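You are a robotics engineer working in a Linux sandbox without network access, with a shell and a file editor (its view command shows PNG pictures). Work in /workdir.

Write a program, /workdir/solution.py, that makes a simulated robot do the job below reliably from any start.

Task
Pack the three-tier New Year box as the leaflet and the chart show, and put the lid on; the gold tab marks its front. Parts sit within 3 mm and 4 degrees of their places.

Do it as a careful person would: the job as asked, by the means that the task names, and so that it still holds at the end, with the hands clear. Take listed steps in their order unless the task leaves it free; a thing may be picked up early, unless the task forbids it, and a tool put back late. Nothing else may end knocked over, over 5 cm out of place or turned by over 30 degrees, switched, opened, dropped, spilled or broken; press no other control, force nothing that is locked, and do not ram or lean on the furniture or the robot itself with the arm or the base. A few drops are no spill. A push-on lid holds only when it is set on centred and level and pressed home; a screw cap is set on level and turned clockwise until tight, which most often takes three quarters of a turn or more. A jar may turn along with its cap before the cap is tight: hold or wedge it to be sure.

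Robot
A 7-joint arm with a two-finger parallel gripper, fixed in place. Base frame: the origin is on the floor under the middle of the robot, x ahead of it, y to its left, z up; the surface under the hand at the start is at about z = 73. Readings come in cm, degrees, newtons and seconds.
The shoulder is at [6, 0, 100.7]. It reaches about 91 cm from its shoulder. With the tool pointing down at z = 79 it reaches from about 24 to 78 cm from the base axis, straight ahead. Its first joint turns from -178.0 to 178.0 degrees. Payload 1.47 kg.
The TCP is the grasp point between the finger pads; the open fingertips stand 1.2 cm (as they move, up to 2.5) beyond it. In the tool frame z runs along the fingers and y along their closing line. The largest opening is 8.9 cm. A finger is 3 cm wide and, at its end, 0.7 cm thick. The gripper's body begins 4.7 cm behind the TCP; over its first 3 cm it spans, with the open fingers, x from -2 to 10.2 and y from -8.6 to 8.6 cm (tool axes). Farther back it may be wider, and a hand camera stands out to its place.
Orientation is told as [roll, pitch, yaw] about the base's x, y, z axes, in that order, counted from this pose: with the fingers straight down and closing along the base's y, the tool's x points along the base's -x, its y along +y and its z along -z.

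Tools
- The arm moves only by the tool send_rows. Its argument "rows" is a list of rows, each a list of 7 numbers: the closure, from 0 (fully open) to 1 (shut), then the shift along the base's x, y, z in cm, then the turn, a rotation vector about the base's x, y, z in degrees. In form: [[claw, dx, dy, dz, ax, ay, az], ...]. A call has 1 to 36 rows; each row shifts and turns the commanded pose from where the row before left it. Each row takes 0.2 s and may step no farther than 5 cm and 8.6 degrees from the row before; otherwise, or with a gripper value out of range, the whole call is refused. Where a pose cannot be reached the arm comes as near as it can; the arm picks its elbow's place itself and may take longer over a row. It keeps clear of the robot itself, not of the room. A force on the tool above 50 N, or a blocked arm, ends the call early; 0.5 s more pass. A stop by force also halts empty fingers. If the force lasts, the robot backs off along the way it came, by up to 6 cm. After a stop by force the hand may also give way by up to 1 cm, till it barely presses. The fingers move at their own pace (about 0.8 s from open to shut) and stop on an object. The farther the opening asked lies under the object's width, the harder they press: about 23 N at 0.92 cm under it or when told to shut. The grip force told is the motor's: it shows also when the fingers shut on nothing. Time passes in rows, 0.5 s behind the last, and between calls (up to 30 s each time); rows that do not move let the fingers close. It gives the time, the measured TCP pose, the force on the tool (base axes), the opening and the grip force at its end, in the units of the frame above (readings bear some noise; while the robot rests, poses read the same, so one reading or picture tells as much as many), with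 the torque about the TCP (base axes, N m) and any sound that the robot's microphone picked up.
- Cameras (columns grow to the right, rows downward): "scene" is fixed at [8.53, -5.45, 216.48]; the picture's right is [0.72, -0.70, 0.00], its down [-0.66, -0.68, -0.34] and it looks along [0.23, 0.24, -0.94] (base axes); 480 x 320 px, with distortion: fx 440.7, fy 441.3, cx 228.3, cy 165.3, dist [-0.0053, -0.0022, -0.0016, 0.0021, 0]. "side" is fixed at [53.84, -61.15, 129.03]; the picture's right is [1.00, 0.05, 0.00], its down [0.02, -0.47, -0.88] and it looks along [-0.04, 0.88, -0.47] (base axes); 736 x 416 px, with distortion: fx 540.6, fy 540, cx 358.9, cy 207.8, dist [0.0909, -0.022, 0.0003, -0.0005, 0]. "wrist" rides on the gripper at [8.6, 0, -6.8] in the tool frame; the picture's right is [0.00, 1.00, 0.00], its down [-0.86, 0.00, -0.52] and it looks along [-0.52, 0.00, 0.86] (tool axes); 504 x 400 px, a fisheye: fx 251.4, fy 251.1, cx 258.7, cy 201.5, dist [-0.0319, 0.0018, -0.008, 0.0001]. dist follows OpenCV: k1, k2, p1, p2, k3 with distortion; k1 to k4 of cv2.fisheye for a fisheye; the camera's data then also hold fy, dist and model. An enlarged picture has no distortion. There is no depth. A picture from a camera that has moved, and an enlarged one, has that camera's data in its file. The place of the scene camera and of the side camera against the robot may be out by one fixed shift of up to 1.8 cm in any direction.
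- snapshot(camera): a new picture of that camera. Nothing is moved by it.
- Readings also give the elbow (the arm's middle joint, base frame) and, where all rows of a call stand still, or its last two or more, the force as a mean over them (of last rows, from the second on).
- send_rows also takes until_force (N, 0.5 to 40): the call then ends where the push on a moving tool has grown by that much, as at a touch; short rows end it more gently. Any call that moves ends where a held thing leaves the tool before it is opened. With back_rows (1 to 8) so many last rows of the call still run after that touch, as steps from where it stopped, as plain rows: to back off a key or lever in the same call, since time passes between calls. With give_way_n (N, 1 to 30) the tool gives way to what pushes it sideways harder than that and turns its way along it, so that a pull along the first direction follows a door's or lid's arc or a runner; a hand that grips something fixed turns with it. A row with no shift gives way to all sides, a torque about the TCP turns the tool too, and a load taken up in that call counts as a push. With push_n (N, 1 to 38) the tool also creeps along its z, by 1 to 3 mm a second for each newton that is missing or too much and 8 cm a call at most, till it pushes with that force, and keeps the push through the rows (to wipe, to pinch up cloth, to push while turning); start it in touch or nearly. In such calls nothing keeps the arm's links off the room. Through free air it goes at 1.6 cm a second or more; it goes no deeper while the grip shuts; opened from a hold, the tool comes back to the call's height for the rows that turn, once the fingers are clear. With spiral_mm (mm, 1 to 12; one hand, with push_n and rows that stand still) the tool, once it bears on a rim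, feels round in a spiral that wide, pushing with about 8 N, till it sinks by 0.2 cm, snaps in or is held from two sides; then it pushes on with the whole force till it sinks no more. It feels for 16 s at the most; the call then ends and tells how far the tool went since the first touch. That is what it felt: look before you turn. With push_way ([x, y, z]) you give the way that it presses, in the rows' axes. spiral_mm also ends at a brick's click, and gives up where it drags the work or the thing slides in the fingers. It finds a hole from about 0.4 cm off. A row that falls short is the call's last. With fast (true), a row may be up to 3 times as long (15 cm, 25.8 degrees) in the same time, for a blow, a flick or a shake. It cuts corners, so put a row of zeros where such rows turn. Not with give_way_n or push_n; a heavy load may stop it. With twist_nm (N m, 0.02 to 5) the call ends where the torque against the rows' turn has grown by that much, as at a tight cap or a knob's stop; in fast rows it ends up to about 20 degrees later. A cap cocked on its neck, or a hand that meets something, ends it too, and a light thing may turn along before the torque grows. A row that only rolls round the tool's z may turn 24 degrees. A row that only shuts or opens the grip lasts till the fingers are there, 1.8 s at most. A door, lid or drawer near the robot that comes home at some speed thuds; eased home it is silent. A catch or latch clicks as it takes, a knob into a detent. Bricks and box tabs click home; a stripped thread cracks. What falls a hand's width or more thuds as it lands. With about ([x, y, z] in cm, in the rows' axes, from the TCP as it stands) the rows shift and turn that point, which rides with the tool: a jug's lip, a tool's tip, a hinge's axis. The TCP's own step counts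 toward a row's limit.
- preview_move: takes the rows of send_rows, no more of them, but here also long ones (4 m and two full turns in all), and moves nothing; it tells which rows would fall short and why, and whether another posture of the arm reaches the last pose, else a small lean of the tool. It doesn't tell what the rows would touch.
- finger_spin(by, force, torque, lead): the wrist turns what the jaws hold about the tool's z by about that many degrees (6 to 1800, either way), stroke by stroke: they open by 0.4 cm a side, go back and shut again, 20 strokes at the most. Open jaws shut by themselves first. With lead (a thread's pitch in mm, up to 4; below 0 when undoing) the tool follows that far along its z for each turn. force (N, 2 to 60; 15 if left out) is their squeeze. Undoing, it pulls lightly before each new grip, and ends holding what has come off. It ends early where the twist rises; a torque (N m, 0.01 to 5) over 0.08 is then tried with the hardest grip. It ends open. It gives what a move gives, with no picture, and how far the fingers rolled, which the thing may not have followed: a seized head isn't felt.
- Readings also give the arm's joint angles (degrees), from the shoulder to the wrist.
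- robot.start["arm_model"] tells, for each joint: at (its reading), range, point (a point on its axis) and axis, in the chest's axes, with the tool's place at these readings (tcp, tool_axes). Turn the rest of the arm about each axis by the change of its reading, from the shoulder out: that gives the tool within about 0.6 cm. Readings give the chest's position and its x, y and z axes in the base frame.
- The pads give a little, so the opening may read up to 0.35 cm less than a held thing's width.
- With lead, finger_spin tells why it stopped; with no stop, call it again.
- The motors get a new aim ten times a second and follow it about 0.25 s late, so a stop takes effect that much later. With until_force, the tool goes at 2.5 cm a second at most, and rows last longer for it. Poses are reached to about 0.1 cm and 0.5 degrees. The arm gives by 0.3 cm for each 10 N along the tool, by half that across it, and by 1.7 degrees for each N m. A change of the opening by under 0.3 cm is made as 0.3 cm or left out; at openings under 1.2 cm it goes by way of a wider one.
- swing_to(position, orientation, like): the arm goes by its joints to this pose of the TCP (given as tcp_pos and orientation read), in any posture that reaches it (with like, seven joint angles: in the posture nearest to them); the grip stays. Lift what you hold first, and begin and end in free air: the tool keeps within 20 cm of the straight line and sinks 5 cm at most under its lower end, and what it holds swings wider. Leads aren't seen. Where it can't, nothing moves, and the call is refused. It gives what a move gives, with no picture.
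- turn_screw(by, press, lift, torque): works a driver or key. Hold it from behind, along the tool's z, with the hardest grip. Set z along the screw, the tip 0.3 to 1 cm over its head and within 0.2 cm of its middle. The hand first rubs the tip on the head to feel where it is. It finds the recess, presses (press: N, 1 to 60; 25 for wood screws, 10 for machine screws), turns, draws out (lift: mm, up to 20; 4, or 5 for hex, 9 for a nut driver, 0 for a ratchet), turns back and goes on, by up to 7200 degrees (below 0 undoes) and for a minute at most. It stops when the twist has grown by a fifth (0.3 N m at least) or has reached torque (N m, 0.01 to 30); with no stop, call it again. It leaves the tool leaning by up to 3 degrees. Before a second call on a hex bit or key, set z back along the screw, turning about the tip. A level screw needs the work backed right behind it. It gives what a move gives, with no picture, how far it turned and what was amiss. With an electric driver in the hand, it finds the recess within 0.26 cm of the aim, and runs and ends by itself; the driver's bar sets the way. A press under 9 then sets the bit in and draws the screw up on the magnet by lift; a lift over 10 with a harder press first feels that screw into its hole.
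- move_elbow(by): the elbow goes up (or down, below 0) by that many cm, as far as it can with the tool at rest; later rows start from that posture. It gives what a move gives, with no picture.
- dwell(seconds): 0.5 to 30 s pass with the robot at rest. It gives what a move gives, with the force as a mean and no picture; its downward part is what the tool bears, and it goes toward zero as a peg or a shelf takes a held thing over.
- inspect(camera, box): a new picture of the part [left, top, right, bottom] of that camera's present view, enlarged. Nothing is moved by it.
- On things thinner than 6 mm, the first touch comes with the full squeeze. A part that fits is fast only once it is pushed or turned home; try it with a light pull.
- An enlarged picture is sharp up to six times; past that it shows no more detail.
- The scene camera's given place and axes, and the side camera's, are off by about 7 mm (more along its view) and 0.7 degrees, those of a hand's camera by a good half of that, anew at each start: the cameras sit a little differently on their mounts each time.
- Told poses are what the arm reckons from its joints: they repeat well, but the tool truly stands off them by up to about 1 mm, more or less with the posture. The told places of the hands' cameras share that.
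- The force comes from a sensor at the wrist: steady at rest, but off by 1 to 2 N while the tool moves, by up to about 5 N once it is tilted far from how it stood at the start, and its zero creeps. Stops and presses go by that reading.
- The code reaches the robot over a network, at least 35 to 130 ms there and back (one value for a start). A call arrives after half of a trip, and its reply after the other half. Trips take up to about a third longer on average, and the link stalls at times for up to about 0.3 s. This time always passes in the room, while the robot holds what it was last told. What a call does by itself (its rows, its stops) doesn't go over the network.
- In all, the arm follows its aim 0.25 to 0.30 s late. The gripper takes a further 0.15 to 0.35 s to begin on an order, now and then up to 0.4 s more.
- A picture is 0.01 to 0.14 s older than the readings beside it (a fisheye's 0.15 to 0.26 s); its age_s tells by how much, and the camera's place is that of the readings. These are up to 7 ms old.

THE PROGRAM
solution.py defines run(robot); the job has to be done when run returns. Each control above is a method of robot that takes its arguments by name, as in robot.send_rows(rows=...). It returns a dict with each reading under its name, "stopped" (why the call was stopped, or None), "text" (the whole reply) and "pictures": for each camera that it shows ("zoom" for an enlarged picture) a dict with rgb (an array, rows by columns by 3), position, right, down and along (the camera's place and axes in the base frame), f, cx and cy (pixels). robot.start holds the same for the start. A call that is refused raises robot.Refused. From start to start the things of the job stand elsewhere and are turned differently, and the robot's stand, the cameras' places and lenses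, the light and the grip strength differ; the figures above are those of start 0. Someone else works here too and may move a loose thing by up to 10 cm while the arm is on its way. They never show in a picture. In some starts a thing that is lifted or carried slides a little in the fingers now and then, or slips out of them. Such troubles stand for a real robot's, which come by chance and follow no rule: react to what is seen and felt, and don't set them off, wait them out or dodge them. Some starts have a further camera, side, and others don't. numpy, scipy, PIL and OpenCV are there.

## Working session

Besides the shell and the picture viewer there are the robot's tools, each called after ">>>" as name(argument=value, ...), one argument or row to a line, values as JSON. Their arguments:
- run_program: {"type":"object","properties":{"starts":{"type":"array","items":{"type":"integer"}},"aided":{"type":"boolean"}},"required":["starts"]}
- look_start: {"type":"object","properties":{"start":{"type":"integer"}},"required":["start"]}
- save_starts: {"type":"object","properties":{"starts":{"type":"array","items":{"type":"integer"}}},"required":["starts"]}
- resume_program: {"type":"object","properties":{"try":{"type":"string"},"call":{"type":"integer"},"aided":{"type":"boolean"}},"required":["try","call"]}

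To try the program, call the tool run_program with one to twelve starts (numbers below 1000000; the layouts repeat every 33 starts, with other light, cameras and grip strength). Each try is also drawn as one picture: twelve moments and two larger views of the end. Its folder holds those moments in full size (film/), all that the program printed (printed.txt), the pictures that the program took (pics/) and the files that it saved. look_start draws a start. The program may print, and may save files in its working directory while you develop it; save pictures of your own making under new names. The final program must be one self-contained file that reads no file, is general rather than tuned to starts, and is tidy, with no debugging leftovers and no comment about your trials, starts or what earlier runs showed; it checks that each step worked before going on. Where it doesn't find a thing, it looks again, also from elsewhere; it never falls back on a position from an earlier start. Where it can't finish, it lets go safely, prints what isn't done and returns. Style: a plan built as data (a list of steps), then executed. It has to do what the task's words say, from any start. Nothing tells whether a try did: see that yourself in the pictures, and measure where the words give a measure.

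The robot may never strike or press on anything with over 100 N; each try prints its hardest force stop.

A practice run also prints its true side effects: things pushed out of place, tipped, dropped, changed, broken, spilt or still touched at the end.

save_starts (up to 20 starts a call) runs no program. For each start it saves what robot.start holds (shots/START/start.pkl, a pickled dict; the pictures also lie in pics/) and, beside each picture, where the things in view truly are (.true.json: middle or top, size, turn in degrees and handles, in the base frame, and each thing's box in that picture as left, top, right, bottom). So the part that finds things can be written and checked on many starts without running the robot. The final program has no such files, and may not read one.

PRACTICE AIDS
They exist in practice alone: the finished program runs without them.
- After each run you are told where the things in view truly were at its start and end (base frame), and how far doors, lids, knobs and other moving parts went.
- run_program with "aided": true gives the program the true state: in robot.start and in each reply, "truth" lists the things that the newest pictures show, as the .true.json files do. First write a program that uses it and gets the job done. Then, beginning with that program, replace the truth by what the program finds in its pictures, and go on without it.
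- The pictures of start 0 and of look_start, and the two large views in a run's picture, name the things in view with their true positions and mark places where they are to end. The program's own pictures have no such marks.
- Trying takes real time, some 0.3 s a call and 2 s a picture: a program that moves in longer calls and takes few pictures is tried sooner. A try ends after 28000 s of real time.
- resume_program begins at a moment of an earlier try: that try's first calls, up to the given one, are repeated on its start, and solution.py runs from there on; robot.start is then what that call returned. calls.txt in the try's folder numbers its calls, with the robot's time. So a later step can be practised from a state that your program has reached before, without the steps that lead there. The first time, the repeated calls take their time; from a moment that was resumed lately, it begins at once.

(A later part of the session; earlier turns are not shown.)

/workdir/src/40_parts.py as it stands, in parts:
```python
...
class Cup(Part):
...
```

```bash
cd /workdir && cat src/50_room.py src/60_hand.py
```

```text
# ---------------------------------------------------------------- room for the hand

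HAND_BLOCKS = [((-3.8, -5.5, -16.0), (3.8, 5.5, -6.5)),
               ((7.0, -1.8, -10.5), (11.5, 1.8, -5.6)),
               ((3.0, -1.0, -14.0), (8.0, 1.0, -8.5)),
               ((-6.5, -3.0, -14.0), (0.0, 3.0, -9.0)),
               ((-5.0, -5.0, -30.0), (5.0, 5.0, -16.0))]
STRETCH = 64.9
PAPER_LEAN = 29.0
FULL_HEIGHT = BottomTier.level + 2 * Tier.seat


def hand_blocks(gap):
    return finger_blocks(gap) + HAND_BLOCKS


def hand_corners(hand, gap):
    return carry(hand, np.concatenate([corners(*block) for block in hand_blocks(gap)]))


def clears_table(hand, gap):
    """Whether a hand pose points downward and keeps its fingers off the table, and its body off the board too."""
    if hand[2, 2] > -0.55:
        return False
    heights = hand_corners(hand, gap)[:, 2] - TABLE
    return heights.min() > 0.15 and heights[-8 * len(HAND_BLOCKS):].min() > 1.4


def can_rest(part, rest, grip):
    """Whether a grip lets the hand set a part down in some turn."""
    return clears_table(frame(UP * TABLE) @ part.lying(rest) @ grip.hand, grip.opening)


def way_out(hand):
    """The steepest way up along which the fingers slide off a part."""
    way = UP - hand[:3, 1] * hand[2, 1]
    return way / np.linalg.norm(way)


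def stretch(hand):
    """How far the wrist is from the shoulder at a hand pose."""
    along, outward = hand[:3, 2], toward(azimuth(hand[:3, 3]))
    outward = outward - along * (outward @ along)
    return np.linalg.norm(hand[:3, 3] - 24.7 * along - 7.6 * outward / np.linalg.norm(outward) - SHOULDER)


def reachable(hand):
    """Whether the arm gets to a hand pose, with some stretch and wrist roll to spare."""
    _, radius, _, roll = polar(hand)[:4]
    return 13.0 < stretch(hand) < STRETCH - 0.8 and radius > 20.0 and abs(roll) + tilt_of(hand) / 2 < 166


def within_reach(hand, spare=0.3):
    """The pose, drawn in toward the shoulder if it is too far out."""
    while stretch(hand) > STRETCH - spare and apart(hand[:3, 3], SHOULDER) > 30:
        hand = shifted(hand, -toward(azimuth(hand[:3, 3])) * 0.25)
    return hand


def overlook(angle, radius):
    """A hand pose high over the table whose camera looks down near a place given from the shoulder."""
    return from_polar(np.r_[angle, np.clip(radius - 3, 34, 60), 108, 0, lean_toward(0, 26)])


def over(position):
    return overlook(azimuth(position), apart(position, SHOULDER))


class Scene:
    """The parts as they were last seen, and the room that they leave."""

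    def __init__(self):
        self.parts = {}
        self.packed = []
        self.papers = []
        self.spread = None
        self.blocked = []

    @property
    def top_tier(self):
        return [part for part in self.packed if isinstance(part, Tier)][-1]

    def others(self, part):
        return [other for other in self.parts.values() if other is not part and other.pose is not None]

    def loose(self):
        return [part for part in self.parts.values() if part not in self.packed]

    def swap(self, part, twin):
        """Lets two like parts take each other's turn."""
        part.name, twin.name = twin.name, part.name
        self.parts[part.name], self.parts[twin.name] = part, twin

    def height(self, without=None):
        return max([BottomTier.level] + [part.hull()[:, 2].max() for part in self.others(without)])

    def depth(self, points, without, floor, near=2.0):
        """How far points lie under a floor, or under the top of any other part near them."""
        tops = [np.where(part.distance_to(points) < near, part.hull()[:, 2].max(), floor) for part in self.others(without)]
        return np.max(tops + [0 * points[..., 2] + floor], axis=0) - points[..., 2]

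    def move_box(self, pose):
        """Takes a new pose of the top tier; all that is packed goes along."""
        change = pose @ np.linalg.inv(self.top_tier.pose)
        for part in self.packed:
            part.pose = change @ part.pose

    def place_papers(self, back):
        """The leaflet and the chart lean back behind the hindmost parts, roughly across a direction."""
        for angle in (back - 8, back + 8):
            foot = max((part.hull() @ toward(angle)).max() for part in self.parts.values()) + 1.5
            normal = turn(lean_toward(angle, -PAPER_LEAN)) @ toward(angle)
            self.papers.append((normal, normal @ (toward(angle) * foot + UP * TABLE)))

    def in_papers(self, points):
        """How deep some points reach into the space where the papers may stand."""
        return max([0.0] + [(points @ normal).max() - offset for normal, offset in self.papers])

    def obstacles(self, without, box_height=None):
        """Points all over the other parts; with box_height, as they will be once the box has grown to that."""
        points = [carry(part.pose, skin(part.blocks)) for part in self.others(without)]
        if box_height:
            tier = self.top_tier
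            points.append(carry(tier.pose, skin([((-7.8, -7.8, 0), (7.8, 7.8, box_height - tier.position[2]))])))
        return np.concatenate(points)

    def cost(self, hand, opening, obstacles):
        """How awkward a hand pose is; infinite where it can't be had."""
        if not clears_table(hand, opening) or not reachable(hand):
            return math.inf
        room = clearance(obstacles, hand, hand_blocks(opening), 1.2)
        failures = sum(apart(hand[:3, 3], old[:3, 3]) < 2 and abs(hand[:3, 1] @ old[:3, 1]) > 0.85 for old in self.blocked)
        strain = (polar(hand)[3] / 100) ** 2 + tilt_of(hand) / 30 + 3 * abs(hand[2, 1])
        return math.inf if room < 0.2 else 2 * (1.2 - room) + self.in_papers(hand_corners(hand, opening)) + strain + 3 * failures

    def lookout(self, part, hand, opening):
        """A pose over a grip to look at the part from; farther back, where there is room for that."""
        up = max(5.0, 1.2 + part.hull()[:, 2].max() - hand_corners(hand, opening)[:, 2].min())
        above, obstacles = within_reach(shifted(hand, UP * up)), self.obstacles(part)
        poses = [within_reach(backed(above, part.step_back * share), 0.9) for share in (0.5, 1.0)]
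        return poses[1] if part.step_back and all(self.cost(pose, opening, obstacles) < math.inf for pose in poses) else above

    def table_under(self, points):
        """How far points lie inside the area over which the parts were spread, and so on the table."""
        sides = ConvexHull(self.spread[:, :2]).equations
        return -(points[..., :2] @ sides[:, :2].T + sides[:, 2]).max(-1)

    def touches(self, part, obstacles):
        """Hand poses whose shut fingertips rest on a part, best first."""
        hands = [frame(spot, yaw=heading) @ pinch((0, 0, 0), 0.0, 0.0, 0.0, pitch).hand
                 for spot in part.top_spots() for heading in range(0, 360, 15) for pitch in (0, 20, -20)]
        costs = [self.cost(hand, 0.0, obstacles) + 0.1 * apart(hand[:3, 3], part.hull().mean(0)) for hand in hands]
        return [hands[index] for index in np.argsort(costs) if costs[index] < math.inf]

    def way_to_drag(self, part):
        """The touch and the shortest shift that drag a part to where it can be gripped, if there are any."""
        obstacles, body = self.obstacles(part), part.hull(pose=frame())
        touches, headings = self.touches(part, obstacles), range(0, 360, 10)
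        half = np.maximum(np.ptp(body, axis=0) / 2 - 0.25, 0.33)
        core, least = [(body.mean(0) - half, body.mean(0) + half)], min(0, self.table_under(part.hull()).min())
        for length in np.arange(1.5, 17, 1.5) if touches else ():
            headings = [heading for heading in headings if self.table_under(part.hull() + toward(heading) * length).min() >= least
                        and clearance(obstacles, shifted(part.pose, toward(heading) * length + 0.45 * UP), core, 1.0) > 0]
            ways = [(way[0], heading) for heading in headings
                    for way in self.ways_to_grip(part, part.rough_grips, obstacles, shifted(part.pose, toward(heading) * length))[:1]]
            for (_, heading), touch in itertools.product(sorted(ways), touches[:40]):
                if all(self.cost(shifted(touch, toward(heading) * far), 0.0, obstacles) < math.inf for far in np.arange(length, 0, -3)):
                    return touch, toward(heading) * length
        return None

    def handy(self, part, pose):
        """Whether a part at a pose stands upright and can be gripped for packing, even once the box has grown."""
        return part.upright(pose) and bool(self.ways_to_grip(part, part.grips, self.obstacles(part, FULL_HEIGHT), pose))

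    def ways_to_grip(self, part, grips, obstacles, pose=None):
        """Cost, grip and the part's pose as that grip takes it, for all that can be had, best first."""
        stances = [turned(part.pose if pose is None else pose, yaw) for yaw in range(0, 360, part.period)]
        ways = [(grip.cost + self.cost(stance @ grip.hand, grip.opening, obstacles), grip, stance)
                for grip in grips for stance in stances]
        return sorted((way for way in ways if way[0] < math.inf), key=lambda way: way[0])
# ---------------------------------------------------------------- moving about

CUP_TOP = TABLE + 4.7


def hump(heights, slope=3.5):
    """Heights along a way, no lower than the given ones or their neighbours, that rise once and fall once."""
    heights = ndimage.maximum_filter1d(heights, 3)
    heights = np.minimum(np.maximum.accumulate(heights), np.maximum.accumulate(heights[::-1])[::-1])
    steps = np.arange(len(heights))
    return (heights - slope * np.abs(steps - steps[:, None])).max(1)


class Hand:
    """Takes the hand, and what it holds, about the scene."""

    def __init__(self, robot, scene):
        self.robot, self.scene = robot, scene
        self.arm = Arm(robot)
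        self.camera = Camera(robot, self.arm)
        self.held = self.in_hand = self.grip = None

    @property
    def pose(self):
        return self.arm.pose

    def body(self, hand):
        """The corners of the hand and of what it holds, at a hand pose."""
        points = hand_corners(hand, self.arm.gap)
        return np.r_[points, self.held.hull(pose=hand @ self.in_hand)] if self.held else points

    def follow(self, poses, **options):
        """Goes through the poses and keeps track of the held part. Tells whether it got through unstopped."""
        through = self.arm.follow(poses, **options)
        if self.held:
            part, before = self.held, self.held.position
            part.pose = self.pose @ self.in_hand
            if abs(self.arm.gap - self.grip.width) > 0.25:
                back = before - part.position
                self.held, part.pose = None, shifted(part.pose, back * 4 / max(4, np.linalg.norm(back)))
                raise Dropped(f"the {part.name} slipped out of the fingers")
        return through

    def go(self, poses):
        if not self.follow(poses):
            raise Stuck(f"the arm {self.arm.stopped}")
        if np.linalg.norm(self.pose[:3, 3] - poses[-1][:3, 3]) > 0.6:
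            raise Stuck("the arm fell short of its goal")

    def slide(self, goal, pace=1.5):
        self.go(self.arm.line(goal, pace))

    def rise(self, by, pace=1.0, way=UP):
        self.follow(self.arm.line(within_reach(shifted(self.pose, way * by)), pace))

    def height_over(self, goal, way=UP):
        return (self.pose[:3, 3] - goal[:3, 3]) @ way

    def lower(self, goal, pace, force, way=UP):
        """Comes straight down on a goal until it is there or feels something. Tells how high over it it stopped."""
        start = shifted(goal, way * max(0.0, self.height_over(goal, way)))
        self.follow([start] + self.arm.line(goal, pace, start), until_force=force)
        return self.height_over(goal, way)

    def feel(self, goal, pace, force=2.5):
        """Goes gently to a goal. Tells whether it felt nothing on the way."""
        return self.follow(self.arm.line(goal, pace), until_force=force)

    def settle(self, goal, leeway, taps=8):
        """Lowers the held part to a goal, tapping round it if it stops short. Tells whether it got there."""
        for tap in range(taps):
            aim = shifted(goal, toward(137.5 * tap) * 0.045 * math.sqrt(tap) - UP * 0.5)
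            height = self.lower(aim, self.held.pace, 3.0) - 0.5
            if leeway < height < self.held.guided:
                height = self.lower(aim, self.held.pace, 7.0) - 0.5
            if height < leeway:
                return True
            self.rise(0.5, 0.5)
        return False

    def safe_heights(self, poses):
        """The height at which the hand passes over everything, for each of some poses. A load is carried low."""
        points = skin(hand_blocks(self.arm.gap), 2.0)
        if self.held:
            points = np.r_[points, carry(self.in_hand, skin(self.held.blocks, 2.0))]
        floor = CUP_TOP if self.held else self.scene.height() + 1.3
        depths = self.scene.depth(np.array([carry(pose, points) for pose in poses]), self.held, floor)
        return np.array([pose[2, 3] for pose in poses]) + depths.max(1) + 1.2

    def lift_clear(self):
        self.follow(self.arm.line(within_reach(raised(self.pose, self.safe_heights([self.pose])[0])), 2.0))

    def travel(self, goal):
        """Up, across and down to a hand pose."""
        if apart(goal[:3, 3], self.pose[:3, 3]) < 1.0 and angle_between(goal, self.pose) < 3:
            return self.slide(goal)
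        if not self.held and abs(self.arm.joints[2]) > 45:
            self.square_up()
        path = [self.pose] + self.arm.arc(goal, 3.0 if self.held else 4.0)
        if self.held:
            path = [shifted(pose, UP * (min(self.pose[2, 3], goal[2, 3]) - pose[2, 3])) for pose in path]
        heights = hump(self.safe_heights(path))
        heights[[0, -1]] = np.maximum(heights[[0, -1]], (self.pose[2, 3], goal[2, 3]))
        path = [self.off_papers(within_reach(raised(pose, height))) for pose, height in zip(path, heights)]
        self.go(self.arm.line(path[0], 2.0) + path[1:] + self.arm.line(goal, 2.0, path[-1]))

    def off_papers(self, hand):
        depth = self.scene.in_papers(self.body(hand))
        return shifted(hand, -self.scene.papers[0][0] * (1, 1, 0) * depth) if depth else hand

    def square_up(self):
        self.lift_clear()
        try:
            self.arm.square_up()
        except self.robot.Refused:
            pass

    def look(self, pose, points=None):
        """A picture from a hand pose, enlarged round the points if there are any."""
        try:
            self.travel(pose)
        except Stuck:
            if self.held:
                raise
            self.square_up()
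            self.travel(pose)
        return self.camera.wide() if points is None else self.camera.close(points)

    def take(self, part, grip):
        """Picks a part up, after a last look from straight over the grip."""
        self.arm.set_opening(grip.opening)
        lookout = self.scene.lookout(part, part.pose @ grip.hand, grip.opening)
        pose, support = part.refine(self.look(lookout, part.hull(1.2)))
        if support < part.sure:
            raise NotThere(f"the {part.name} is not where it was")
        part.pose = part.stood = pose
        goal = pose @ grip.hand
        way = way_out(goal)
        start = shifted(goal, way * self.height_over(goal, way))
        if apart(start[:3, 3], self.pose[:3, 3]) > 0.5:
            self.slide(within_reach(start))
        if self.lower(shifted(goal, way * 0.4 * grip.gropes), 0.35, 4.0, way) > 0.5:
            self.scene.blocked.append(goal)
            raise Trouble(f"the fingers met something beside the {part.name}")
        if grip.gropes:
            self.lower(shifted(goal, -way * 0.9), 0.08, 3.0, way)
            self.rise(0.2, 0.1)
        self.arm.move_fingers(grip.width - 0.7)
        if abs(self.arm.gap - grip.width) > 0.25:
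            raise NotThere(f"the fingers did not get hold of the {part.name}")
        self.held, self.grip, self.in_hand = part, grip, np.linalg.inv(self.pose) @ pose
        self.in_hand[1, 3] -= (self.in_hand @ grip.hand)[1, 3]
        self.rise(4.5, 0.75, way)

    def drag(self, part, touch, shift):
        """Slides a part along under the shut fingertips."""
        self.arm.set_opening(0.0)
        self.travel(within_reach(shifted(touch, UP * 4)))
        if not 0.1 < self.lower(shifted(touch, -UP), 0.2, 2.0) < 1.8:
            self.scene.blocked.append(touch)
            raise NotThere(f"the fingertips did not come down on the {part.name}")
        self.follow(self.arm.line(shifted(self.pose, shift * (1 + 0.2 / np.linalg.norm(shift))), 0.4), push_n=3.0)
        part.pose = part.stood = shifted(part.pose, shift)
        self.rise(4.0)

    def holding(self, pose):
        """The hand pose that puts the held part at a pose."""
        return pose @ np.linalg.inv(self.in_hand)

    def see_held(self, view):
        """Measures how the held part sits in the fingers."""
        part = self.held
        pose, support = fit(part, [view], part.pose, part.play)
        if support > 0.45:
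            part.pose, self.in_hand = pose, np.linalg.inv(view.hand) @ pose

    def give_up(self):
        """Lowers what the hand holds until it rests on something, and lets go."""
        with contextlib.suppress(Trouble):
            if self.held:
                self.lower(shifted(self.pose, UP * (TABLE - self.held.hull()[:, 2].min())), 0.3, 3.0)
        self.let_go(self.arm.gap + 1.0, self.scene.height() + 1.0)

    def let_go(self, opening, height):
        """Opens and draws the fingertips up to a height."""
        self.held = None
        self.arm.move_fingers(opening)
        self.rise(max(1.0, height - self.body(self.pose)[:, 2].min()))
```

```bash
cd /workdir && cat src/70_finder.py src/80_packer.py src/90_plan.py
```

```text
# ---------------------------------------------------------------- finding the parts


class Finder:
    """Looks for the parts and enters them in the scene."""

    def __init__(self, hand):
        self.hand, self.scene = hand, hand.scene
        self.views, self.surveys = [], 0
        self.random = np.random.default_rng(0)

    def survey(self):
        """Pictures of the whole table, from other places each time."""
        shift = (0, 9, -7)[self.surveys % 3]
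        places = [(angle, 63) for angle in np.linspace(-45, 90, 7)] + [(angle, 41) for angle in np.linspace(90, -45, 6)]
        self.views = [self.hand.look(overlook(angle + shift, radius)) for angle, radius in places]
        self.surveys += 1
        return self.views

    def candidates(self, kind, views, count):
        """The likeliest poses of a kind of part, away from the parts that are known."""
        eyes = np.array([view.eye for view in views])
        middle = (eyes.min(0) + eyes.max(0)) / 2
        sheet = Sheet(frame((*middle[:2], kind.level)), np.ptp(eyes, axis=0).max() / 2 + 36, 0.25)
        allowed = np.any([sheet.distance_from(eye) < 32 for eye in eyes], axis=0) & (sheet.distance_from(SHOULDER) > 18)
        breadth = np.abs(kind("").hull(pose=frame())[:, :2]).min()
        for part in self.scene.others(None):
            allowed &= part.distance_to(sheet.points) > 0.7 * breadth
        layers = kind.layers(sheet.laid_out(views), sheet.cell)
        return [pose for _, pose in sheet.best_places(layers, kind.stencil, kind.yaws, allowed, count, 1.7 * breadth)]

    def checked(self, kind, guesses):
        """Those of the guesses that a close look bears out, each as a part with the picture of it."""
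        for guess in guesses:
            part = kind("", guess)
            view = self.hand.look(over(part.position), part.hull(1.5))
            part.pose, support = part.measure([view])
            if support >= kind.sure and all(other.distance_to(part.position) > 1 for other in self.scene.others(None)):
                yield part, view

    def find_box(self):
        """Finds the footed tier and its front, and calibrates the camera on it."""
        for _ in range(4):
            views, tiers = self.survey(), []
            for guess in self.candidates(Tier, views, 3):
                nearest = sorted(views, key=lambda view: apart(view.eye, guess[:3, 3]))[:3]
                tiers.append(fit(Tier(""), nearest, shifted(guess, UP * 0.4), (1, 1, 1.5, 0, 0, 5), (1.0, 0.6, 0.3, 0.2)))
            pose, _ = max(tiers, key=lambda tier: (tier[1] > 0.4, tier[0][2, 3]))
            box = BottomTier("bottom tier", frame((*pose[:2, 3], BottomTier.level), yaw=yaw_of(pose)))
            views = [self.hand.look(pose, box.hull(1.5)) for pose in self.poses_round(box)]
            if calibrate(self.hand.camera, box, views) > 0.75 and box.face_front(views) > 0.3:
                self.scene.parts[box.name] = box
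                self.scene.packed.append(box)
                return
            self.hand.camera.error = np.zeros(6)
        raise Missing("the bottom tier with its gold tab was not found")

    @staticmethod
    def poses_round(box):
        """For each side of the box, a hand pose over its middle and one that shows that side's foot."""
        angle, poses = azimuth(box.position), []
        for roll in sorted(wrap(angle - yaw_of(box.pose) - side) for side in (0, 90, 180, 270)):
            heading = angle - np.clip(roll, -135, 135)
            outside = box.position + toward(angle - roll) * 13.5 - toward(heading) * 8.65
            poses += [hand_at(box.position + UP * 7, heading), hand_at(outside + UP * 15, heading)]
        return [within_reach(pose) for pose in poses]

    def find(self, parts, near=None):
        """Finds some parts, first round a place if one is given, then all over the table."""
        for part in parts:
            part.pose, part.strayed = None, False
        for attempt in range(4):
            views = self.survey() if attempt else self.views if near is None else [self.hand.look(over(near))]
            for kind in (Tier, Lid, Rack, Tray, Cup):
                missing = [part for part in parts if type(part) is kind and part.pose is None]
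                if missing and kind is Cup:
                    self.find_cups(missing, views)
                elif missing:
                    for part, (found, _) in zip(missing, self.checked(kind, self.candidates(kind, views, len(missing) + 2))):
                        part.pose = found.pose
            for part in parts:
                if part.pose is None and part.falls:
                    any(self.locate(part, *place) for place in self.likely_places(part, views, near, attempt))
            if all(part.pose is not None for part in parts):
                return
        raise Missing("not found: " + ", ".join(part.name for part in parts if part.pose is None))

    def likely_places(self, part, views, near, attempt):
        """Where, and how far round, to search for a part that was not found standing upright."""
        if near is not None:
            yield near, 12
        if part.perches:
            yield from ((pose[:3, 3], 3) for pose in self.candidates(type(part), views, 3 + attempt))
        if near is not None and attempt:
            yield from ((near + toward(angle + 20 * attempt) * 15, 10) for angle in range(0, 360, 60))

    def locate(self, part, place, reach):
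        """Searches round a place for a part in any attitude, then takes a closer look. Tells whether it is there."""
        size = np.linalg.norm(np.ptp(part.hull(pose=frame()), axis=0)) / 2
        seeds = [] if part.stood is None else [part.stood]
        for share in (0.75, 1.0):
            masked = views = self.views_round(place, min(reach, 7) + size)
            for other in self.scene.others(part):
                if other.falls == part.falls and other.rough_grips:
                    masked = [view.without(other.hull(0.1 - 0.4 * other.perches)) for view in masked]
            pose, score = likeliest(part.shape(), masked, np.array([*self.scattered(part, place, reach), *seeds]), self.random)
            if score < share * part.telling:
                return False
            place, reach, seeds = part.hull(pose=pose).mean(0), 1.5, [pose]
        part.pose, part.strayed = part.sharpened(pose, views), True
        return True

    def scattered(self, part, place, reach):
        """Poses at random in which a part may have come to lie round a place, on the table or on other parts."""
        random, count = self.random, round(17000 * reach)
        poses = np.array([part.lying(fall) for fall in part.falls])[random.integers(len(part.falls), size=count)]
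        leans = random.normal(0, 18, (count, 3)) * (random.random((count, 1)) < 0.6)
        poses[:, :3] = turn(leans) @ turn(UP * random.uniform(0, 360, (count, 1))) @ poses[:, :3]
        spots = place + random.normal(0, reach / 2, (count, 3))
        spots[:, 2] = TABLE
        ground = TABLE + self.scene.depth(spots, part, TABLE + 1, 5.0) * random.uniform(-0.3, 1, count).clip(0)
        spots[:, 2] = ground - (poses[:, 2, :3] @ part.hull(pose=frame()).T).min(1) - poses[:, 2, 3]
        poses[:, :3, 3] += spots
        return poses

    def views_round(self, place, reach):
        """Pictures of a place and of what is within reach of it, from three sides."""
        angle, radius = azimuth(place), apart(place, SHOULDER)
        points = [place + point for point in ring(reach, 0, 45)] + [(*place[:2], TABLE)]
        swing = math.degrees(12 / radius)
        self.hand.arm.set_opening(WIDEST)
        return [self.hand.look(overlook(angle + side * swing, radius + out), points) for side, out in ((-1, -2), (0, -15), (1, -2))]

    def find_cups(self, missing, views):
        """Looks at likely places until the missing cups are among those seen. Others seen there have been moved."""
        loose = [part for part in self.scene.loose() if isinstance(part, Cup)]
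        poses, costs, pairs = [], [], []
        for cup, view in self.checked(Cup, self.candidates(Cup, views, len(missing) + 8)):
            if any(apart(cup.position, pose[:3, 3]) < 3 for pose in poses):
                continue
            unlike = cup.unlikeness(view)
            poses.append(cup.pose)
            costs.append([min(unlike[part.name], 1.0) for part in loose])
            pairs = [(loose[column], poses[row], costs[row][column]) for row, column in zip(*linear_sum_assignment(costs))]
            if all(any(part is found and cost < 0.55 for found, _, cost in pairs) for part in missing):
                break
        for part, pose, cost in pairs:
            if cost < (0.75 if part in missing else 0.4):
                part.pose = pose

    def spare_places(self, part, rest):
        """Level, empty places for a part in some turn, each with how busy it looks.

        They are well within reach and among the other parts, so that they are on the table."""
        sheet = Sheet(frame((*SHOULDER[:2], TABLE + 0.5)), 72, 0.25)
        half = part.hull(pose=part.lying(rest)).max(0)[:2]
        oblong, radius = half.max() > 3.5, sheet.distance_from(SHOULDER)
        allowed = (self.scene.table_under(sheet.points) > half.max() + 1) & (radius > 34) & (radius < 62)
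        room = np.min([other.distance_to(sheet.points) for other in self.scene.others(part)], axis=0)
        busy = slopes(sheet.laid_out(self.views), sheet.cell, 0.3)[0] + 0.2 * (room < 1.5) + 50 * (room == 0)

        def footprint(x, y):
            beyond = np.hypot(np.maximum(abs(x) - half[0], 0), np.maximum(abs(y) - half[1], 0)) if oblong else np.hypot(x, y) - 2.5
            return [-mean_over(beyond < 1.5)]

        places = sheet.best_places([busy], footprint, range(0, 180, 15) if oblong else (0,), allowed, 20, 4.0)
        return [(-score, turned(shifted(pose, -0.5 * UP), yaw) @ part.lying(rest))
                for score, pose in places if score > -0.5 for yaw in range(0, 360, 180 if oblong else 30)]
# ---------------------------------------------------------------- packing


class Packer:
    """Carries out the steps of the plan."""

    def __init__(self, robot):
        self.scene = Scene()
        self.hand = Hand(robot, self.scene)
        self.finder = Finder(self.hand)

    def find_parts(self):
        self.hand.square_up()
        self.finder.find_box()
        rack = Rack("rack")
        parts = [Tier("middle tier"), Tier("top tier"), Lid("lid"), rack, Tray("prawn tray")] + [Cup(food) for food in Cup.foods]
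        self.scene.parts.update({part.name: part for part in parts})
        self.finder.find(parts)
        self.scene.parts.update({part.name: part for part in rack.dividers()})
        self.scene.spread = np.concatenate([part.hull() for part in self.scene.parts.values()])
        self.scene.place_papers(yaw_of(rack.pose) + 90)

    def clear_round_box(self):
        """Brings out what would be out of the hand's reach beside the grown box."""
        for part in self.scene.loose():
            if part.perches and not self.scene.handy(part, part.pose):
                self.keep_trying(part, self.make_ready, FULL_HEIGHT)

    def pack(self, name, x=0.0, y=0.0, yaw=0.0):
        part = self.scene.parts[name]
        places = [frame((x, y, part.seat), yaw=yaw + extra) for extra in range(0, 360, max(part.period, 90))]
        try:
            self.keep_trying(part, self.put_in, places)
        except HemmedIn:
            twins = [other for other in self.scene.loose() if type(other) is type(part) and isinstance(part, Divider) and not other.strayed]
            if not twins:
                raise
            self.scene.swap(part, twins[-1])
            return self.pack(name, x, y, yaw)
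        self.scene.packed.append(part)

    def keep_trying(self, part, action, *details):
        """Does something with a part; after a trouble it frees the hand, finds the part if it is lost, and starts anew."""
        troubles, lost_at = [], None
        while len(troubles) < 12 and all(troubles.count(trouble) < 4 for trouble in troubles):
            try:
                if troubles:
                    self.free_hand()
                if lost_at is not None:
                    self.find_again(part, lost_at)
                    lost_at = None
                return action(part, *details)
            except (Missing, HemmedIn):
                raise
            except Trouble as trouble:
                print(f"{part.name}: {trouble}")
                troubles.append(str(trouble))
                if isinstance(trouble, NotThere):
                    lost_at = part.hull().mean(0)
        raise Trouble(troubles[-1])

    def find_again(self, part, place):
        self.finder.find([part], place)
        if apart(part.hull().mean(0), place) < 1.0:
            part.sure *= 0.75

    def free_hand(self):
        """Puts down what the hand holds, where it came from if it stood well there, and draws the hand up."""
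        hand, part = self.hand, self.hand.held
        if not part:
            hand.let_go(hand.arm.gap + 0.6, self.scene.height() + 1.0)
        elif part.strayed or isinstance(part, Divider):
            self.set_down(self.next_stand(part, [(0, hand.grip, part.pose)])[2])
        else:
            self.set_down(part.stood)

    def examine(self, part):
        """Measures a small part's height and lean from two sides."""
        obstacles = self.scene.obstacles(part)
        ways = self.scene.ways_to_grip(part, part.grips, obstacles) or self.scene.ways_to_grip(part, part.rough_grips, obstacles)
        if not ways:
            raise NotThere(f"there is no room to grip the {part.name}")
        _, grip, stance = ways[0]
        heading = heading_and_lean(stance @ grip.hand)[0]
        sides = [within_reach(hand_at(part.position + UP * up, heading + yaw), 0.9) for up in (12, 17, 22) for yaw in (90, -90)]
        side = min(sides, key=lambda hand: self.scene.cost(hand, grip.opening, obstacles) + 0.3 * hand[2, 3])
        self.hand.arm.set_opening(grip.opening)
        views = [self.hand.look(hand, part.hull(1.5)) for hand in (side, within_reach(shifted(stance @ grip.hand, UP * 7)))]
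        pose, support = part.measure(views)
        if support < 0.8 * part.sure:
            raise NotThere(f"the {part.name} is not where it was")
        part.pose = levelled(pose, part.aslant)

    def set_down(self, pose):
        """Stands the held part at a place on the table or on the board."""
        hand, part = self.hand, self.hand.held
        goal = hand.holding(pose)
        hand.travel(within_reach(shifted(goal, UP * 4.5)))
        if not hand.settle(goal, 2.2):
            hand.lower(goal, 0.2, 3.0)
        hand.let_go(hand.grip.width + 1.2, part.hull()[:, 2].max() + 1.0)
        part.pose = part.stood = levelled(part.pose, 25)
        part.strayed |= isinstance(part, Divider)

    def leads_on(self, part, pose, better_rests, obstacles):
        """Whether a part set down at a pose is handy there, or can be taken on to a better rest."""
        pose = levelled(pose, 25)
        if part.upright(pose):
            return self.scene.handy(part, pose)
        grips = [grip for grip in part.rough_grips if any(can_rest(part, rest, grip) for rest in better_rests)]
        return bool(self.scene.ways_to_grip(part, grips, obstacles, pose))

    def next_stand(self, part, ways):
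        """The one of some ways to grip a part, and the spare place, that bring it nearest to being handy."""
        scene, obstacles = self.scene, self.scene.obstacles(part)
        ways = sorted({id(way[1]): way for way in reversed(ways)}.values(), key=lambda way: way[0])
        for rank, rests in enumerate(part.rests):
            options = []
            for rest in rests:
                usable = [way for way in ways if can_rest(part, rest, way[1])][:6]
                for busy, place in self.finder.spare_places(part, rest) if usable else ():
                    options.append(min(((cost + 30 * busy + scene.cost(place @ grip.hand, grip.opening, obstacles), grip, stance, place)
                                        for cost, grip, stance in usable), key=lambda option: option[0]))
            for cost, grip, stance, place in sorted(options, key=lambda option: option[0])[:60]:
                if cost < math.inf and self.leads_on(part, place, sum(part.rests[:rank], []), obstacles):
                    return grip, stance, place
        raise Trouble(f"there is no spare place for the {part.name}")

    def drag_clear(self, part):
        way = self.scene.way_to_drag(part)
        if not way:
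            raise HemmedIn(f"there is no room to grip the {part.name}")
        self.hand.drag(part, *way)

    def make_ready(self, part, box_height=None):
        """Brings a part that is far off, hemmed in, aslant or fallen over to stand upright at a spare place."""
        scene = self.scene
        for _ in range(8):
            if part.perches and not part.strayed:
                self.examine(part)
            if not part.rough_grips or part.upright(part.pose) and scene.ways_to_grip(part, part.grips, scene.obstacles(part, box_height)):
                return
            ways = scene.ways_to_grip(part, part.rough_grips, scene.obstacles(part))
            if ways:
                grip, part.pose, place = self.next_stand(part, ways)
                self.hand.take(part, grip)
                self.set_down(place)
            else:
                self.drag_clear(part)
            if not ways or part.perches and part.strayed:
                self.finder.find([part], part.hull().mean(0))
        raise Trouble(f"the {part.name} does not stand up")

    def put_in(self, part, places):
        """Takes a part to its place in the top tier; places holds the poses there that are as good as each other."""
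        scene, tier = self.scene, self.scene.top_tier
        self.make_ready(part)
        options = []
        for cost, grip, stance in scene.ways_to_grip(part, part.grips, scene.obstacles(part))[:12]:
            hands = [(tier.pose @ place @ part.slant @ grip.hand, place) for place in places]
            options += [(cost + scene.cost(hand, part.parting, np.zeros((0, 3))), grip, stance, place) for hand, place in hands]
        cost, grip, stance, place = min(options, key=lambda option: option[0], default=(math.inf,) * 4)
        if cost == math.inf:
            raise Trouble(f"there is no way to grip the {part.name}")
        part.pose = stance
        self.hand.take(part, grip)
        self.insert(part, place)
        part.strayed = False
        self.verify(part, place)

    def goal(self, place):
        """The hand pose in which the held part is at its place."""
        return self.hand.holding(self.scene.top_tier.pose @ place @ self.hand.held.slant)

    def hovering(self, place):
        goal = self.goal(place)
        return shifted(goal, UP * (self.scene.top_tier.position[2] + 1.2 - self.hand.body(goal)[:, 2].min()))

    def see_box(self, view):
        """Measures the top tier anew. Tells whether it is about where it was."""
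        tier = self.scene.top_tier
        level = BottomTier.level + Tier.seat * (sum(isinstance(part, Tier) for part in self.scene.packed) - 1)
        pose, support = fit(tier, [view], frame((*tier.position[:2], level), yaw=yaw_of(tier.pose)), (0.4, 0.4, 0, 0, 0, 2))
        if support > 0.5:
            self.scene.move_box(pose)
        return support > 0.5

    def aim(self, part, place):
        """Hovers over the box and measures it and the held part in one picture. Tells whether the box was there."""
        view = self.hand.look(backed(self.hovering(place), part.aside))
        if part.play:
            self.hand.see_held(view)
        return self.see_box(view.without(part.hull(0.15)))

    def seek_box(self):
        """Finds the box again after it has been shifted, looking past what the hand holds."""
        tier, hand, views = self.scene.top_tier, self.hand, []
        for roll in (-70, 70, 0):
            heading = azimuth(tier.position) - roll
            view = hand.look(within_reach(hand_at(tier.position + UP * 16, heading)))
            views.append(view.without(hand.held.hull(0.3)) if hand.held else view)
        guess = tier.matched(views, tier.pose, 12, range(-42, 43, 3))[1]
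        pose, support = fit(tier, views, guess, (0.6, 0.6, 0, 0, 0, 4))
        if support < 0.5:
            raise Trouble("the box is not where it was")
        self.scene.move_box(pose)

    def lead_in(self, divider, place):
        """A divider fits so closely that one end goes in first and feels for the wall. Tells whether it got past the rim."""
        hand = self.hand

        def tipped(x, up=4.15, pitch=7):
            return self.goal(place @ divider.tipped(x, up, pitch))

        hand.slide(tipped(-0.35, 6.1), 1.0)
        if not hand.feel(tipped(-0.35), 0.2) or hand.feel(tipped(0.45), 0.04):
            return False
        hand.in_hand = hand.in_hand @ frame((self.ahead(hand.pose, tipped(0.0), place), 0, 0))
        return hand.feel(tipped(0.04, pitch=0), 0.15, 6.0)

    def ahead(self, hand, other, place):
        """How far one hand pose lies behind another, along the x axis of a place."""
        return (other[:3, 3] - hand[:3, 3]) @ (self.scene.top_tier.pose @ place)[:3, 0]

    def insert(self, part, place):
        hand = self.hand
        for attempt in range(4):
            if not self.aim(part, place):
                self.seek_box()
                continue
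            led_in = self.lead_in(part, place) if isinstance(part, Divider) else hand.follow(hand.arm.line(self.hovering(place), 1.0))
            if led_in and hand.settle(self.goal(place), part.leeway, 6):
                break
            hand.slide(raised(hand.pose, self.hovering(place)[2, 3]), 0.5)
        else:
            raise Trouble(f"the {part.name} does not go in")
        if part.press:
            hand.lower(shifted(hand.pose, -UP * 0.8), 0.1, part.press)
        hand.let_go(part.parting, max(self.scene.top_tier.position[2], part.hull()[:, 2].max()) + 1.0)

    def verify(self, part, place):
        """Checks by eye that a part sits at its place."""
        hand, tier = self.hand, self.scene.top_tier
        part.pose = tier.pose @ place
        heading = heading_and_lean(hand.pose)[0]
        height = max(tier.position[2], part.position[2]) + 9
        view = hand.look(within_reach(hand_at((*(part.position - 3 * toward(heading))[:2], height), heading)))
        if not part.aside:
            self.see_box(view)
            part.pose = tier.pose @ place
            view = hand.camera.close(part.hull(1.2))
        pose, support = part.refine(view)
        off = np.linalg.inv(tier.pose @ place) @ pose
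        print(f"{part.name}: off {np.round(off[:3, 3], 2)} turn {np.round(turn_of(off[:3, :3]), 1)} support {support:.2f}")
        part.pose = turned(pose, -yaw_of(place)) if isinstance(part, Tier) else pose
        if support < part.sure or (np.abs(off[:3, 3]) > part.tolerance).any():
            print("   FLAW")
# ---------------------------------------------------------------- the plan

# Places are in the box as seen from the gold tab: x to the right, y to the back.
LEFT, RIGHT, FRONT, BACK = -3.73, 3.73, -3.73, 3.73
DIAGONAL = 45

PLAN = [
    ("find the parts", Packer.find_parts, ()),
    ("bottom tier: divider from left to right", Packer.pack, ("first lower divider", 0, 0, 0)),
    ("bottom tier: divider from front to back", Packer.pack, ("first crossing divider", 0, 0, 90)),
    ("bottom tier: taro", Packer.pack, ("taro", LEFT, BACK, DIAGONAL)),
    ("bottom tier: carrot", Packer.pack, ("carrot", RIGHT, BACK, DIAGONAL)),
    ("bottom tier: lotus root", Packer.pack, ("lotus root", LEFT, FRONT, DIAGONAL)),
    ("bottom tier: kelp roll", Packer.pack, ("kelp roll", RIGHT, FRONT, DIAGONAL)),
    ("make room round the box", Packer.clear_round_box, ()),
    ("middle tier on", Packer.pack, ("middle tier",)),
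    ("middle tier: divider from left to right", Packer.pack, ("second lower divider", 0, 0, 0)),
    ("middle tier: divider from front to back", Packer.pack, ("second crossing divider", 0, 0, 90)),
    ("middle tier: black beans", Packer.pack, ("black bean", LEFT, BACK, DIAGONAL)),
    ("middle tier: chestnuts", Packer.pack, ("chestnut", RIGHT, BACK, DIAGONAL)),
    ("middle tier: green beans", Packer.pack, ("green bean", LEFT, FRONT, DIAGONAL)),
    ("middle tier: salmon roe", Packer.pack, ("salmon roe", RIGHT, FRONT, DIAGONAL)),
    ("top tier on", Packer.pack, ("top tier",)),
    ("top tier: divider from left to right", Packer.pack, ("third lower divider", 0, 0, 0)),
    ("top tier: short divider in the front half", Packer.pack, ("short divider", 0, -3.2, -90)),
    ("top tier: prawns", Packer.pack, ("prawn tray", 0, BACK, 0)),
    ("top tier: fish cake", Packer.pack, ("fish cake", LEFT, FRONT, DIAGONAL)),
    ("top tier: egg roll", Packer.pack, ("egg roll", RIGHT, FRONT, DIAGONAL)),
    ("lid on", Packer.pack, ("lid",)),
]


def run(robot):
    packer = Packer(robot)
    for index, (title, action, details) in enumerate(PLAN):
        try:
            action(packer, *details)
        except Trouble as trouble:
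            print(f"Stopped: {trouble}. Not done: " + "; ".join(title for title, _, _ in PLAN[index:]))
            break
        print("done:", title)
    try:
        packer.free_hand()
    except Trouble:
        packer.hand.give_up()
```

```bash
cd /workdir && cat dev/build.sh dev/debug.py dev/cfg.py dev/inject.py dev/state.py dev/harness.py dev/ed.py; cat dev/t45.py; cat dev/show.py dev/trace.py; ls
```

```text
#!/bin/bash
# usage: build.sh [extra files]; always appends the harness
cd /workdir; (for f in src/*.py "$@"; do cat $f; echo; echo; done; cat dev/harness.py) > solution.py; python3 -m py_compile solution.py
# ---- development prints
np.set_printoptions(precision=2, suppress=True, linewidth=200)
_fit0 = fit
_DBG = []
def _call(): return len(_REC.log) - 1 if _REC else -1
def _wrap(cls, name):
    f = cls.__dict__[name]
    def g(self, *a, **k):
        old = self.pose.copy(); pose, sup = r = f(self, *a, **k); d = np.linalg.inv(old) @ pose
        print(f"   [{_call()}] {name} {type(self).__name__} {self.name}: at {pose[:3,3]} yaw {yaw_of(pose):.1f} tilt {tilt_of(pose):.1f} d {d[:3,3]} sup {sup:.2f}")
        _REC.log[-1][2].setdefault("dbg", []).append((name, type(self).__name__, self.name, old, pose, sup))
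        return r
    setattr(cls, name, g)
for _c in (Part, Rack, Cup, Tray):
    for _n in ("measure", "refine", "retrace"):
        if _n in _c.__dict__: _wrap(_c, _n)
def fit(part, views, guess, freedom, *a):
    pose, sup = _fit0(part, views, guess, freedom, *a)
    import sys as _s; who = _s._getframe(1).f_code.co_name
    if who in ("see_held", "see_box"):
        d = np.linalg.inv(guess) @ pose
        print(f"   [{_call()}] {who} {part.name}: at {pose[:3,3]} yaw {yaw_of(pose):.2f} d {d[:3,3]} {turn_of(d[:3,:3])} sup {sup:.2f}")
        _REC.log[-1][2].setdefault("dbg", []).append((who, type(part).__name__, part.name, guess, pose, sup))
    return pose, sup
_cal0 = calibrate
def calibrate(camera, part, views):
    s = _cal0(camera, part, views); print(f"   [{_call()}] calibrate {s:.2f} {camera.error} {part.position} {yaw_of(part.pose):.1f}")
    _REC.log[-1][2]["camera_error"] = camera.error.copy(); return s
_lower0 = Hand.lower
def _lower(self, goal, pace, force, *a):
    r = _lower0(self, goal, pace, force, *a); d = np.linalg.inv(goal) @ self.pose
    print(f"   [{_call()}] lower f{force}: {r:.2f} over; side {d[:2,3]} {turn_of(d[:3,:3])} F {_REC.log[-1][2]['contact_force']} roll {polar(goal)[3]:.0f} {'STOP' if self.arm.stopped else ''}")
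    return r
Hand.lower = _lower
_unl0 = Cup.unlikeness
def _unl(self, view):
    u = _unl0(self, view); print("      ", [(k, round(v, 2)) for k, v in sorted(u.items(), key=lambda e: e[1])[:2]]); return u
Cup.unlikeness = _unl
_feel0 = Hand.feel
def _feel(self, goal, pace, *a):
    r = _feel0(self, goal, pace, *a); d = np.linalg.inv(goal) @ self.pose
    if not r or pace < 0.1: print(f"   [{_call()}] feel {pace}: {'free' if r else 'STOP'} {d[:3,3]} {turn_of(d[:3,:3])} F {_REC.log[-1][2]['contact_force']}")
    return r
Hand.feel = _feel
_like0 = likeliest
def likeliest(shape, views, poses, random):
    pose, score = _like0(shape, views, poses, random)
    print(f"   [{_call()}] likeliest {len(poses)}: at {pose[:3,3]} up {pose[2,:3]} score {score:.2f}")
    return pose, score
_loc0 = Finder.locate
def _loc(self, part, place, reach):
    r = _loc0(self, part, place, reach)
    if r:
        key = "divider" if isinstance(part, Divider) else "lacquer tier" if isinstance(part, Tier) else part.name.split()[0]
        c = part.hull().mean(0); T = [e[2].get("truth") for e in _REC.log[-3:] if e[2].get("truth")]
        t = min([x for x in (T[-1] if T else []) if key in x["name"]], key=lambda x: np.linalg.norm(x["centre"] - c), default=None)
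        print(f"   [{_call()}] LOCATED {part.name} middle {c} up {part.pose[2,:3]} truth", t and (t["centre"], t["tilt"]))
        _REC.log[-1][2].setdefault("dbg", []).append(("locate", type(part).__name__, part.name, part.pose, part.pose, 1.0))
    return r
Finder.locate = _loc
_ns0 = Packer.next_stand
def _ns(self, part, ways):
    grip, stance, place = r = _ns0(self, part, ways); a, b = stance @ grip.hand, place @ grip.hand
    print(f"   [{_call()}] NEXT {part.name} of {len(ways)} ways: width {grip.width} open {grip.opening} pick {a[:3,3]} up {a[2,:3]} -> place {b[:3,3]} up {b[2,:3]} part up {place[2,:3]}")
    return r
Packer.next_stand = _ns
_wd0 = Scene.way_to_drag
def _wd(self, part):
    t = _time.process_time(); r = _wd0(self, part); print(f"   [{_call()}] DRAG {part.name}", r and (r[0][:3, 3], r[0][2, :3], r[1]), "%.0f s" % (_time.process_time() - t)); return r
Scene.way_to_drag = _wd
_RATE, _FIRST, _SEED, _GO_ON = {"Divider": 1.0}, 0.3, 0, False
_SKIP = list(Cup.foods) + ["tray", "lid"]
# ---- fault injection (practice only)
import random as _random
_rng, _seen, _armed = None, {}, [None]
def _kind(part): return "Divider" if isinstance(part, Divider) else type(part).__name__
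_insert0, _travel0, _afollow0 = Packer.insert, Hand.travel, Arm.follow
def _insert(self, part, place):
    global _rng
    if _rng is None: _rng = _random.Random(_SEED + int(1000 * abs(self.hand.robot.start["tcp_pos"][0] + 7 * self.hand.robot.start["tcp_pos"][1])) + int(self.hand.robot.start["pictures"]["wrist"]["rgb"].sum()))
    if not _seen.get(part.name) and _rng.random() < _RATE.get(_kind(part), 0): _armed[0] = (part, self.hand.grip.width)
    _seen[part.name] = 1
    return _insert0(self, part, place)
class _Opener:
    def __init__(s, robot, width): s.robot, s.width = robot, width
    def send_rows(s, rows, **k):
        cut = 0 if _rng.random() < _FIRST else _rng.randrange(1, max(2, min(len(rows), 30) - 2))
        claw = max(0.0, 1 - (s.width + 1.0) / WIDEST)
        rows = rows[:cut] + ([[claw] + r[1:] for r in rows[cut:cut + 3]] if cut else [])
        r = dict(s.robot.send_rows(rows=rows + [[claw] + [0.0] * 6] * 3)); r["stopped"] = "injected"
        print(f"   [{_call()}] INJECT at row {cut} hand {r['tcp_pos']}")
        return r
def _afollow(self, poses, rest=1, **options):
    if not _armed[0]: return _afollow0(self, poses, rest, **options)
    (part, width), _armed[0], robot = _armed[0], None, self.robot
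    self.robot = _Opener(robot, width)
    try: return _afollow0(self, poses, rest, **options)
    finally: self.robot = robot
Packer.insert, Arm.follow = _insert, _afollow
PLAN = [step for step in PLAN if not step[2] or not any(word in step[2][0] for word in _SKIP)]
if _GO_ON:
    _pack0 = Packer.pack
    def _pack(self, name, *a):
        try: _pack0(self, name, *a)
        except Trouble as e:
            print("GAVE UP", name, e)
            raise
    PLAN = [(t, _pack if a is Packer.pack else a, d) for t, a, d in PLAN]
# ---- saving and resuming (practice only); goes last
import pickle as _pk, os as _os
_STEP = [0]
def _save(packer, lost=None):
    sc, cam = packer.scene, packer.hand.camera
    f = f"views_{packer.finder.surveys}.pkl"
    if not _os.path.exists(f): _pk.dump([{**v.__dict__, "rgb": v.rgb.astype(np.uint8), "camera": None} for v in packer.finder.views], open(f, "wb"))
    parts = [(type(p).__name__, {k: v for k, v in p.__dict__.items() if k != "rough_grips"}) for p in sc.parts.values()]
    _pk.dump(dict(step=_STEP[0], parts=parts, packed=[p.name for p in sc.packed], papers=sc.papers, spread=sc.spread, error=cam.error, views=f, surveys=packer.finder.surveys, lost=lost,
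                  first={**cam.first.__dict__, "rgb": cam.first.rgb[:, :, :1].astype(np.uint8) * 0, "clear": None, "camera": None}, seat=cam.seat), open(f"state_{_call()}.pkl", "wb"))
    print(f"   [{_call()}] STATE step {_STEP[0]}")
def _stepper(title, action):
    def go(packer, *a):
        _STEP[0] = title
        if packer.scene.packed: _save(packer)
        return action(packer, *a)
    return go
PLAN = [(t, _stepper(t, a), d) for t, a, d in PLAN]
_again0 = Packer.find_again
def _again(self, part, place):
    _save(self, (part.name, place)); return _again0(self, part, place)
Packer.find_again = _again
if globals().get("_RESUME"):
    _S = _pk.load(open(f"/workdir/runs/{_RESUME[0]}/state_{_RESUME[1]}.pkl", "rb"))
    def _view(d, cam):
        v = View.__new__(View); v.__dict__.update(d, rgb=d["rgb"].astype(np.float32), camera=cam); return v
    def _cam(self, robot, arm):
        self.robot, self.arm, self.seat, self.error = robot, arm, _S["seat"], _S["error"]; self.first = _view(_S["first"], self)
    Camera.__init__ = _cam
    def _load(packer):
        sc = packer.scene
        for kind, d in _S["parts"]:
            p = globals()[kind](d["name"]); p.__dict__.update(d); sc.parts[p.name] = p
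        sc.packed, sc.papers, sc.spread = [sc.parts[n] for n in _S["packed"]], _S["papers"], _S["spread"]
        packer.finder.surveys = _S["surveys"]
        packer.finder.views = [_view(d, packer.hand.camera) for d in _pk.load(open(f"/workdir/runs/{_RESUME[0]}/{_S['views']}", "rb"))]
        packer.hand.arm.set_opening(packer.hand.arm.gap); _STEP[0] = _S["step"]
        if _S["lost"]: packer.find_again(sc.parts[_S["lost"][0]], _S["lost"][1])
    _k = [t for t, _, _ in PLAN].index(_S["step"])
    PLAN = [("load", _load, ())] + PLAN[_k:_k + _RESUME[2]]
    if "_seen" in globals() and _S["lost"]: _seen[_S["lost"][0]] = 1


# ======================= development harness =======================
import pickle as _pickle, time as _time, traceback as _tb
class _Rec:
    def __init__(s, robot):
        s._r = robot; s.Refused = robot.Refused; s.start = robot.start; s.log = []; s._add("start", {}, robot.start)
    def _add(s, name, kw, r):
        r = dict(r); r["pictures"] = {k: {a: b for a, b in v.items() if a != "rgb"} for k, v in (r.get("pictures") or {}).items()}
        s.log.append((name, kw, r))
    def __getattr__(s, name):
        f = getattr(s._r, name)
        def call(**kw):
            try: r = f(**kw)
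            except s.Refused as e:
                s.log.append((name, kw, {"refused": str(e)})); print(f"   [{len(s.log)-1}] {name} REFUSED {e}"); raise
            s._add(name, kw, r)
            if r.get("stopped") and "as was asked" not in r["stopped"]: print(f"   [{len(s.log)-1}] {name} stopped: {r['stopped']} at {r.get('tcp_pos')} F {r.get('contact_force')} M {r.get('moment')}")
            for k in r:
                if 'sound' in k or 'heard' in k: print(f"   [{len(s.log)-1}] {k}: {r[k]}")
            return r
        return call
_run = run
_REC = None
def run(robot):
    global _REC
    _REC = rec = _Rec(robot); t = _time.time()
    try: _run(rec)
    except BaseException:
        _tb.print_exc(); raise
    finally:
        _pickle.dump(rec.log, open("log.pkl", "wb")); print("real time %.0f s, cpu %.0f s, %d calls" % (_time.time() - t, _time.process_time(), len(rec.log)))
        print("\n" * 2500)
def sub(f, a, b):
    f='/workdir/src/'+f
    s=open(f).read(); assert s.count(a)>=1, (f,a); open(f,'w').write(s.replace(a,b,1))
"""offline: what the planner would do with the located dividers of batch 018"""
from t40 import *
class H: pass
D=[d for d in drops() if 'Divider' in d['kind']]; D=D[int(sys.argv[2])::2]
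for d in D:
    sc=scene_of(d); h=H(); h.scene=sc; F=Finder(h); F.views_round=lambda *a: d['views']
    sc.packed=[sc.parts[n] for n in d['packed']]; sc.spread=np.concatenate([p.hull() for p in sc.parts.values()])
    part=KIND[d['kind']](d['name']); part.stood=d['source']; f=f"/tmp/loc_{d['run']}_{d['call']}.pkl"
    if not os.path.exists(f):
        at=d['pose']; back=(d['source'][:3,3]-at[:3,3])*(1,1,0); mid=at[:3,3]+back*min(1,4/np.linalg.norm(back))
        F.locate(part,mid,12); pickle.dump(part.pose,open(f,'wb'))
    part.pose=pickle.load(open(f,'rb'))
    if part.pose is None: continue
    sc.parts[part.name]=part; t0=time.time(); ob=sc.obstacles(part)
    ways=sc.ways_to_grip(part,part.rough_grips,ob); t1=time.time()-t0
    best=[(min([r for r,rests in enumerate(part.rests) if any(can_rest(part,x,w[1]) for x in rests)],default=9),round(float(w[0]),1),w[1].width) for w in ways]
    drag=None if ways else sc.way_to_drag(part)
    print(d['run'],d['call'],np.round(part.hull().mean(0),1),np.round(part.pose[2,:3],2),len(ways),min(best,default=None),'%.1fs'%t1,'drag',drag and np.round(drag[1],1),'%.0fs'%(time.time()-t0),flush=True)
import sys; from data import *; from mont import montage
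run=glob.glob(f'/workdir/runs/{sys.argv[1]}*')[0]; L=load(run); cols=int(sys.argv[2]); w=int(sys.argv[3])
ks=[]
for a in sys.argv[4:]:
    if '-' in a: lo,hi=map(int,a.split('-')); ks+=list(range(lo,min(hi+1,len(L))))
    else: ks.append(int(a))
ks=[k for k in ks if L[k][0] in('snapshot','inspect')]
montage([list(L[k][2]['pictures'].values())[0]['file'] for k in ks],'/workdir/view/m.png',cols,w,ks)
import sys; from data import *
run=glob.glob(f'/workdir/runs/{sys.argv[1]}')[0]; L=load(run); key=sys.argv[4] if len(sys.argv)>4 else None
for k in range(int(sys.argv[2]),min(len(L),int(sys.argv[3])+1)):
    n,kw,r=L[k]; t=[(x['centre'],x['yaw'],x['tilt']) for x in r.get('truth') or [] if key and key in x['name']]
    if 'tcp_pos' in r: print(k,n,len(kw.get('rows',[])),'t',r['time'],r['tcp_pos'],r['orientation'],'gap',r['finger_gap'],'F',r['contact_force'],'M',r['moment'],'g',r['grasp_force'],(r['stopped'] or '')[8:48],t or '')
    else: print(k,n,t)
__pycache__
dev
pics
runs
shots
solution.py
src
src_old3
src_old4
src_old5
start0
view
```

```bash
cd /workdir && cp -r src src_old6 && cat > dev/cfg.py <<'E'
_RATE, _FIRST, _SEED, _GO_ON = {"Divider": 0.7}, 0.4, 1, False
_SKIP = list(Cup.foods) + ["tray", "lid"]
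E
dev/build.sh dev/debug.py dev/cfg.py dev/inject.py dev/state.py
```

```text
(no output)
```

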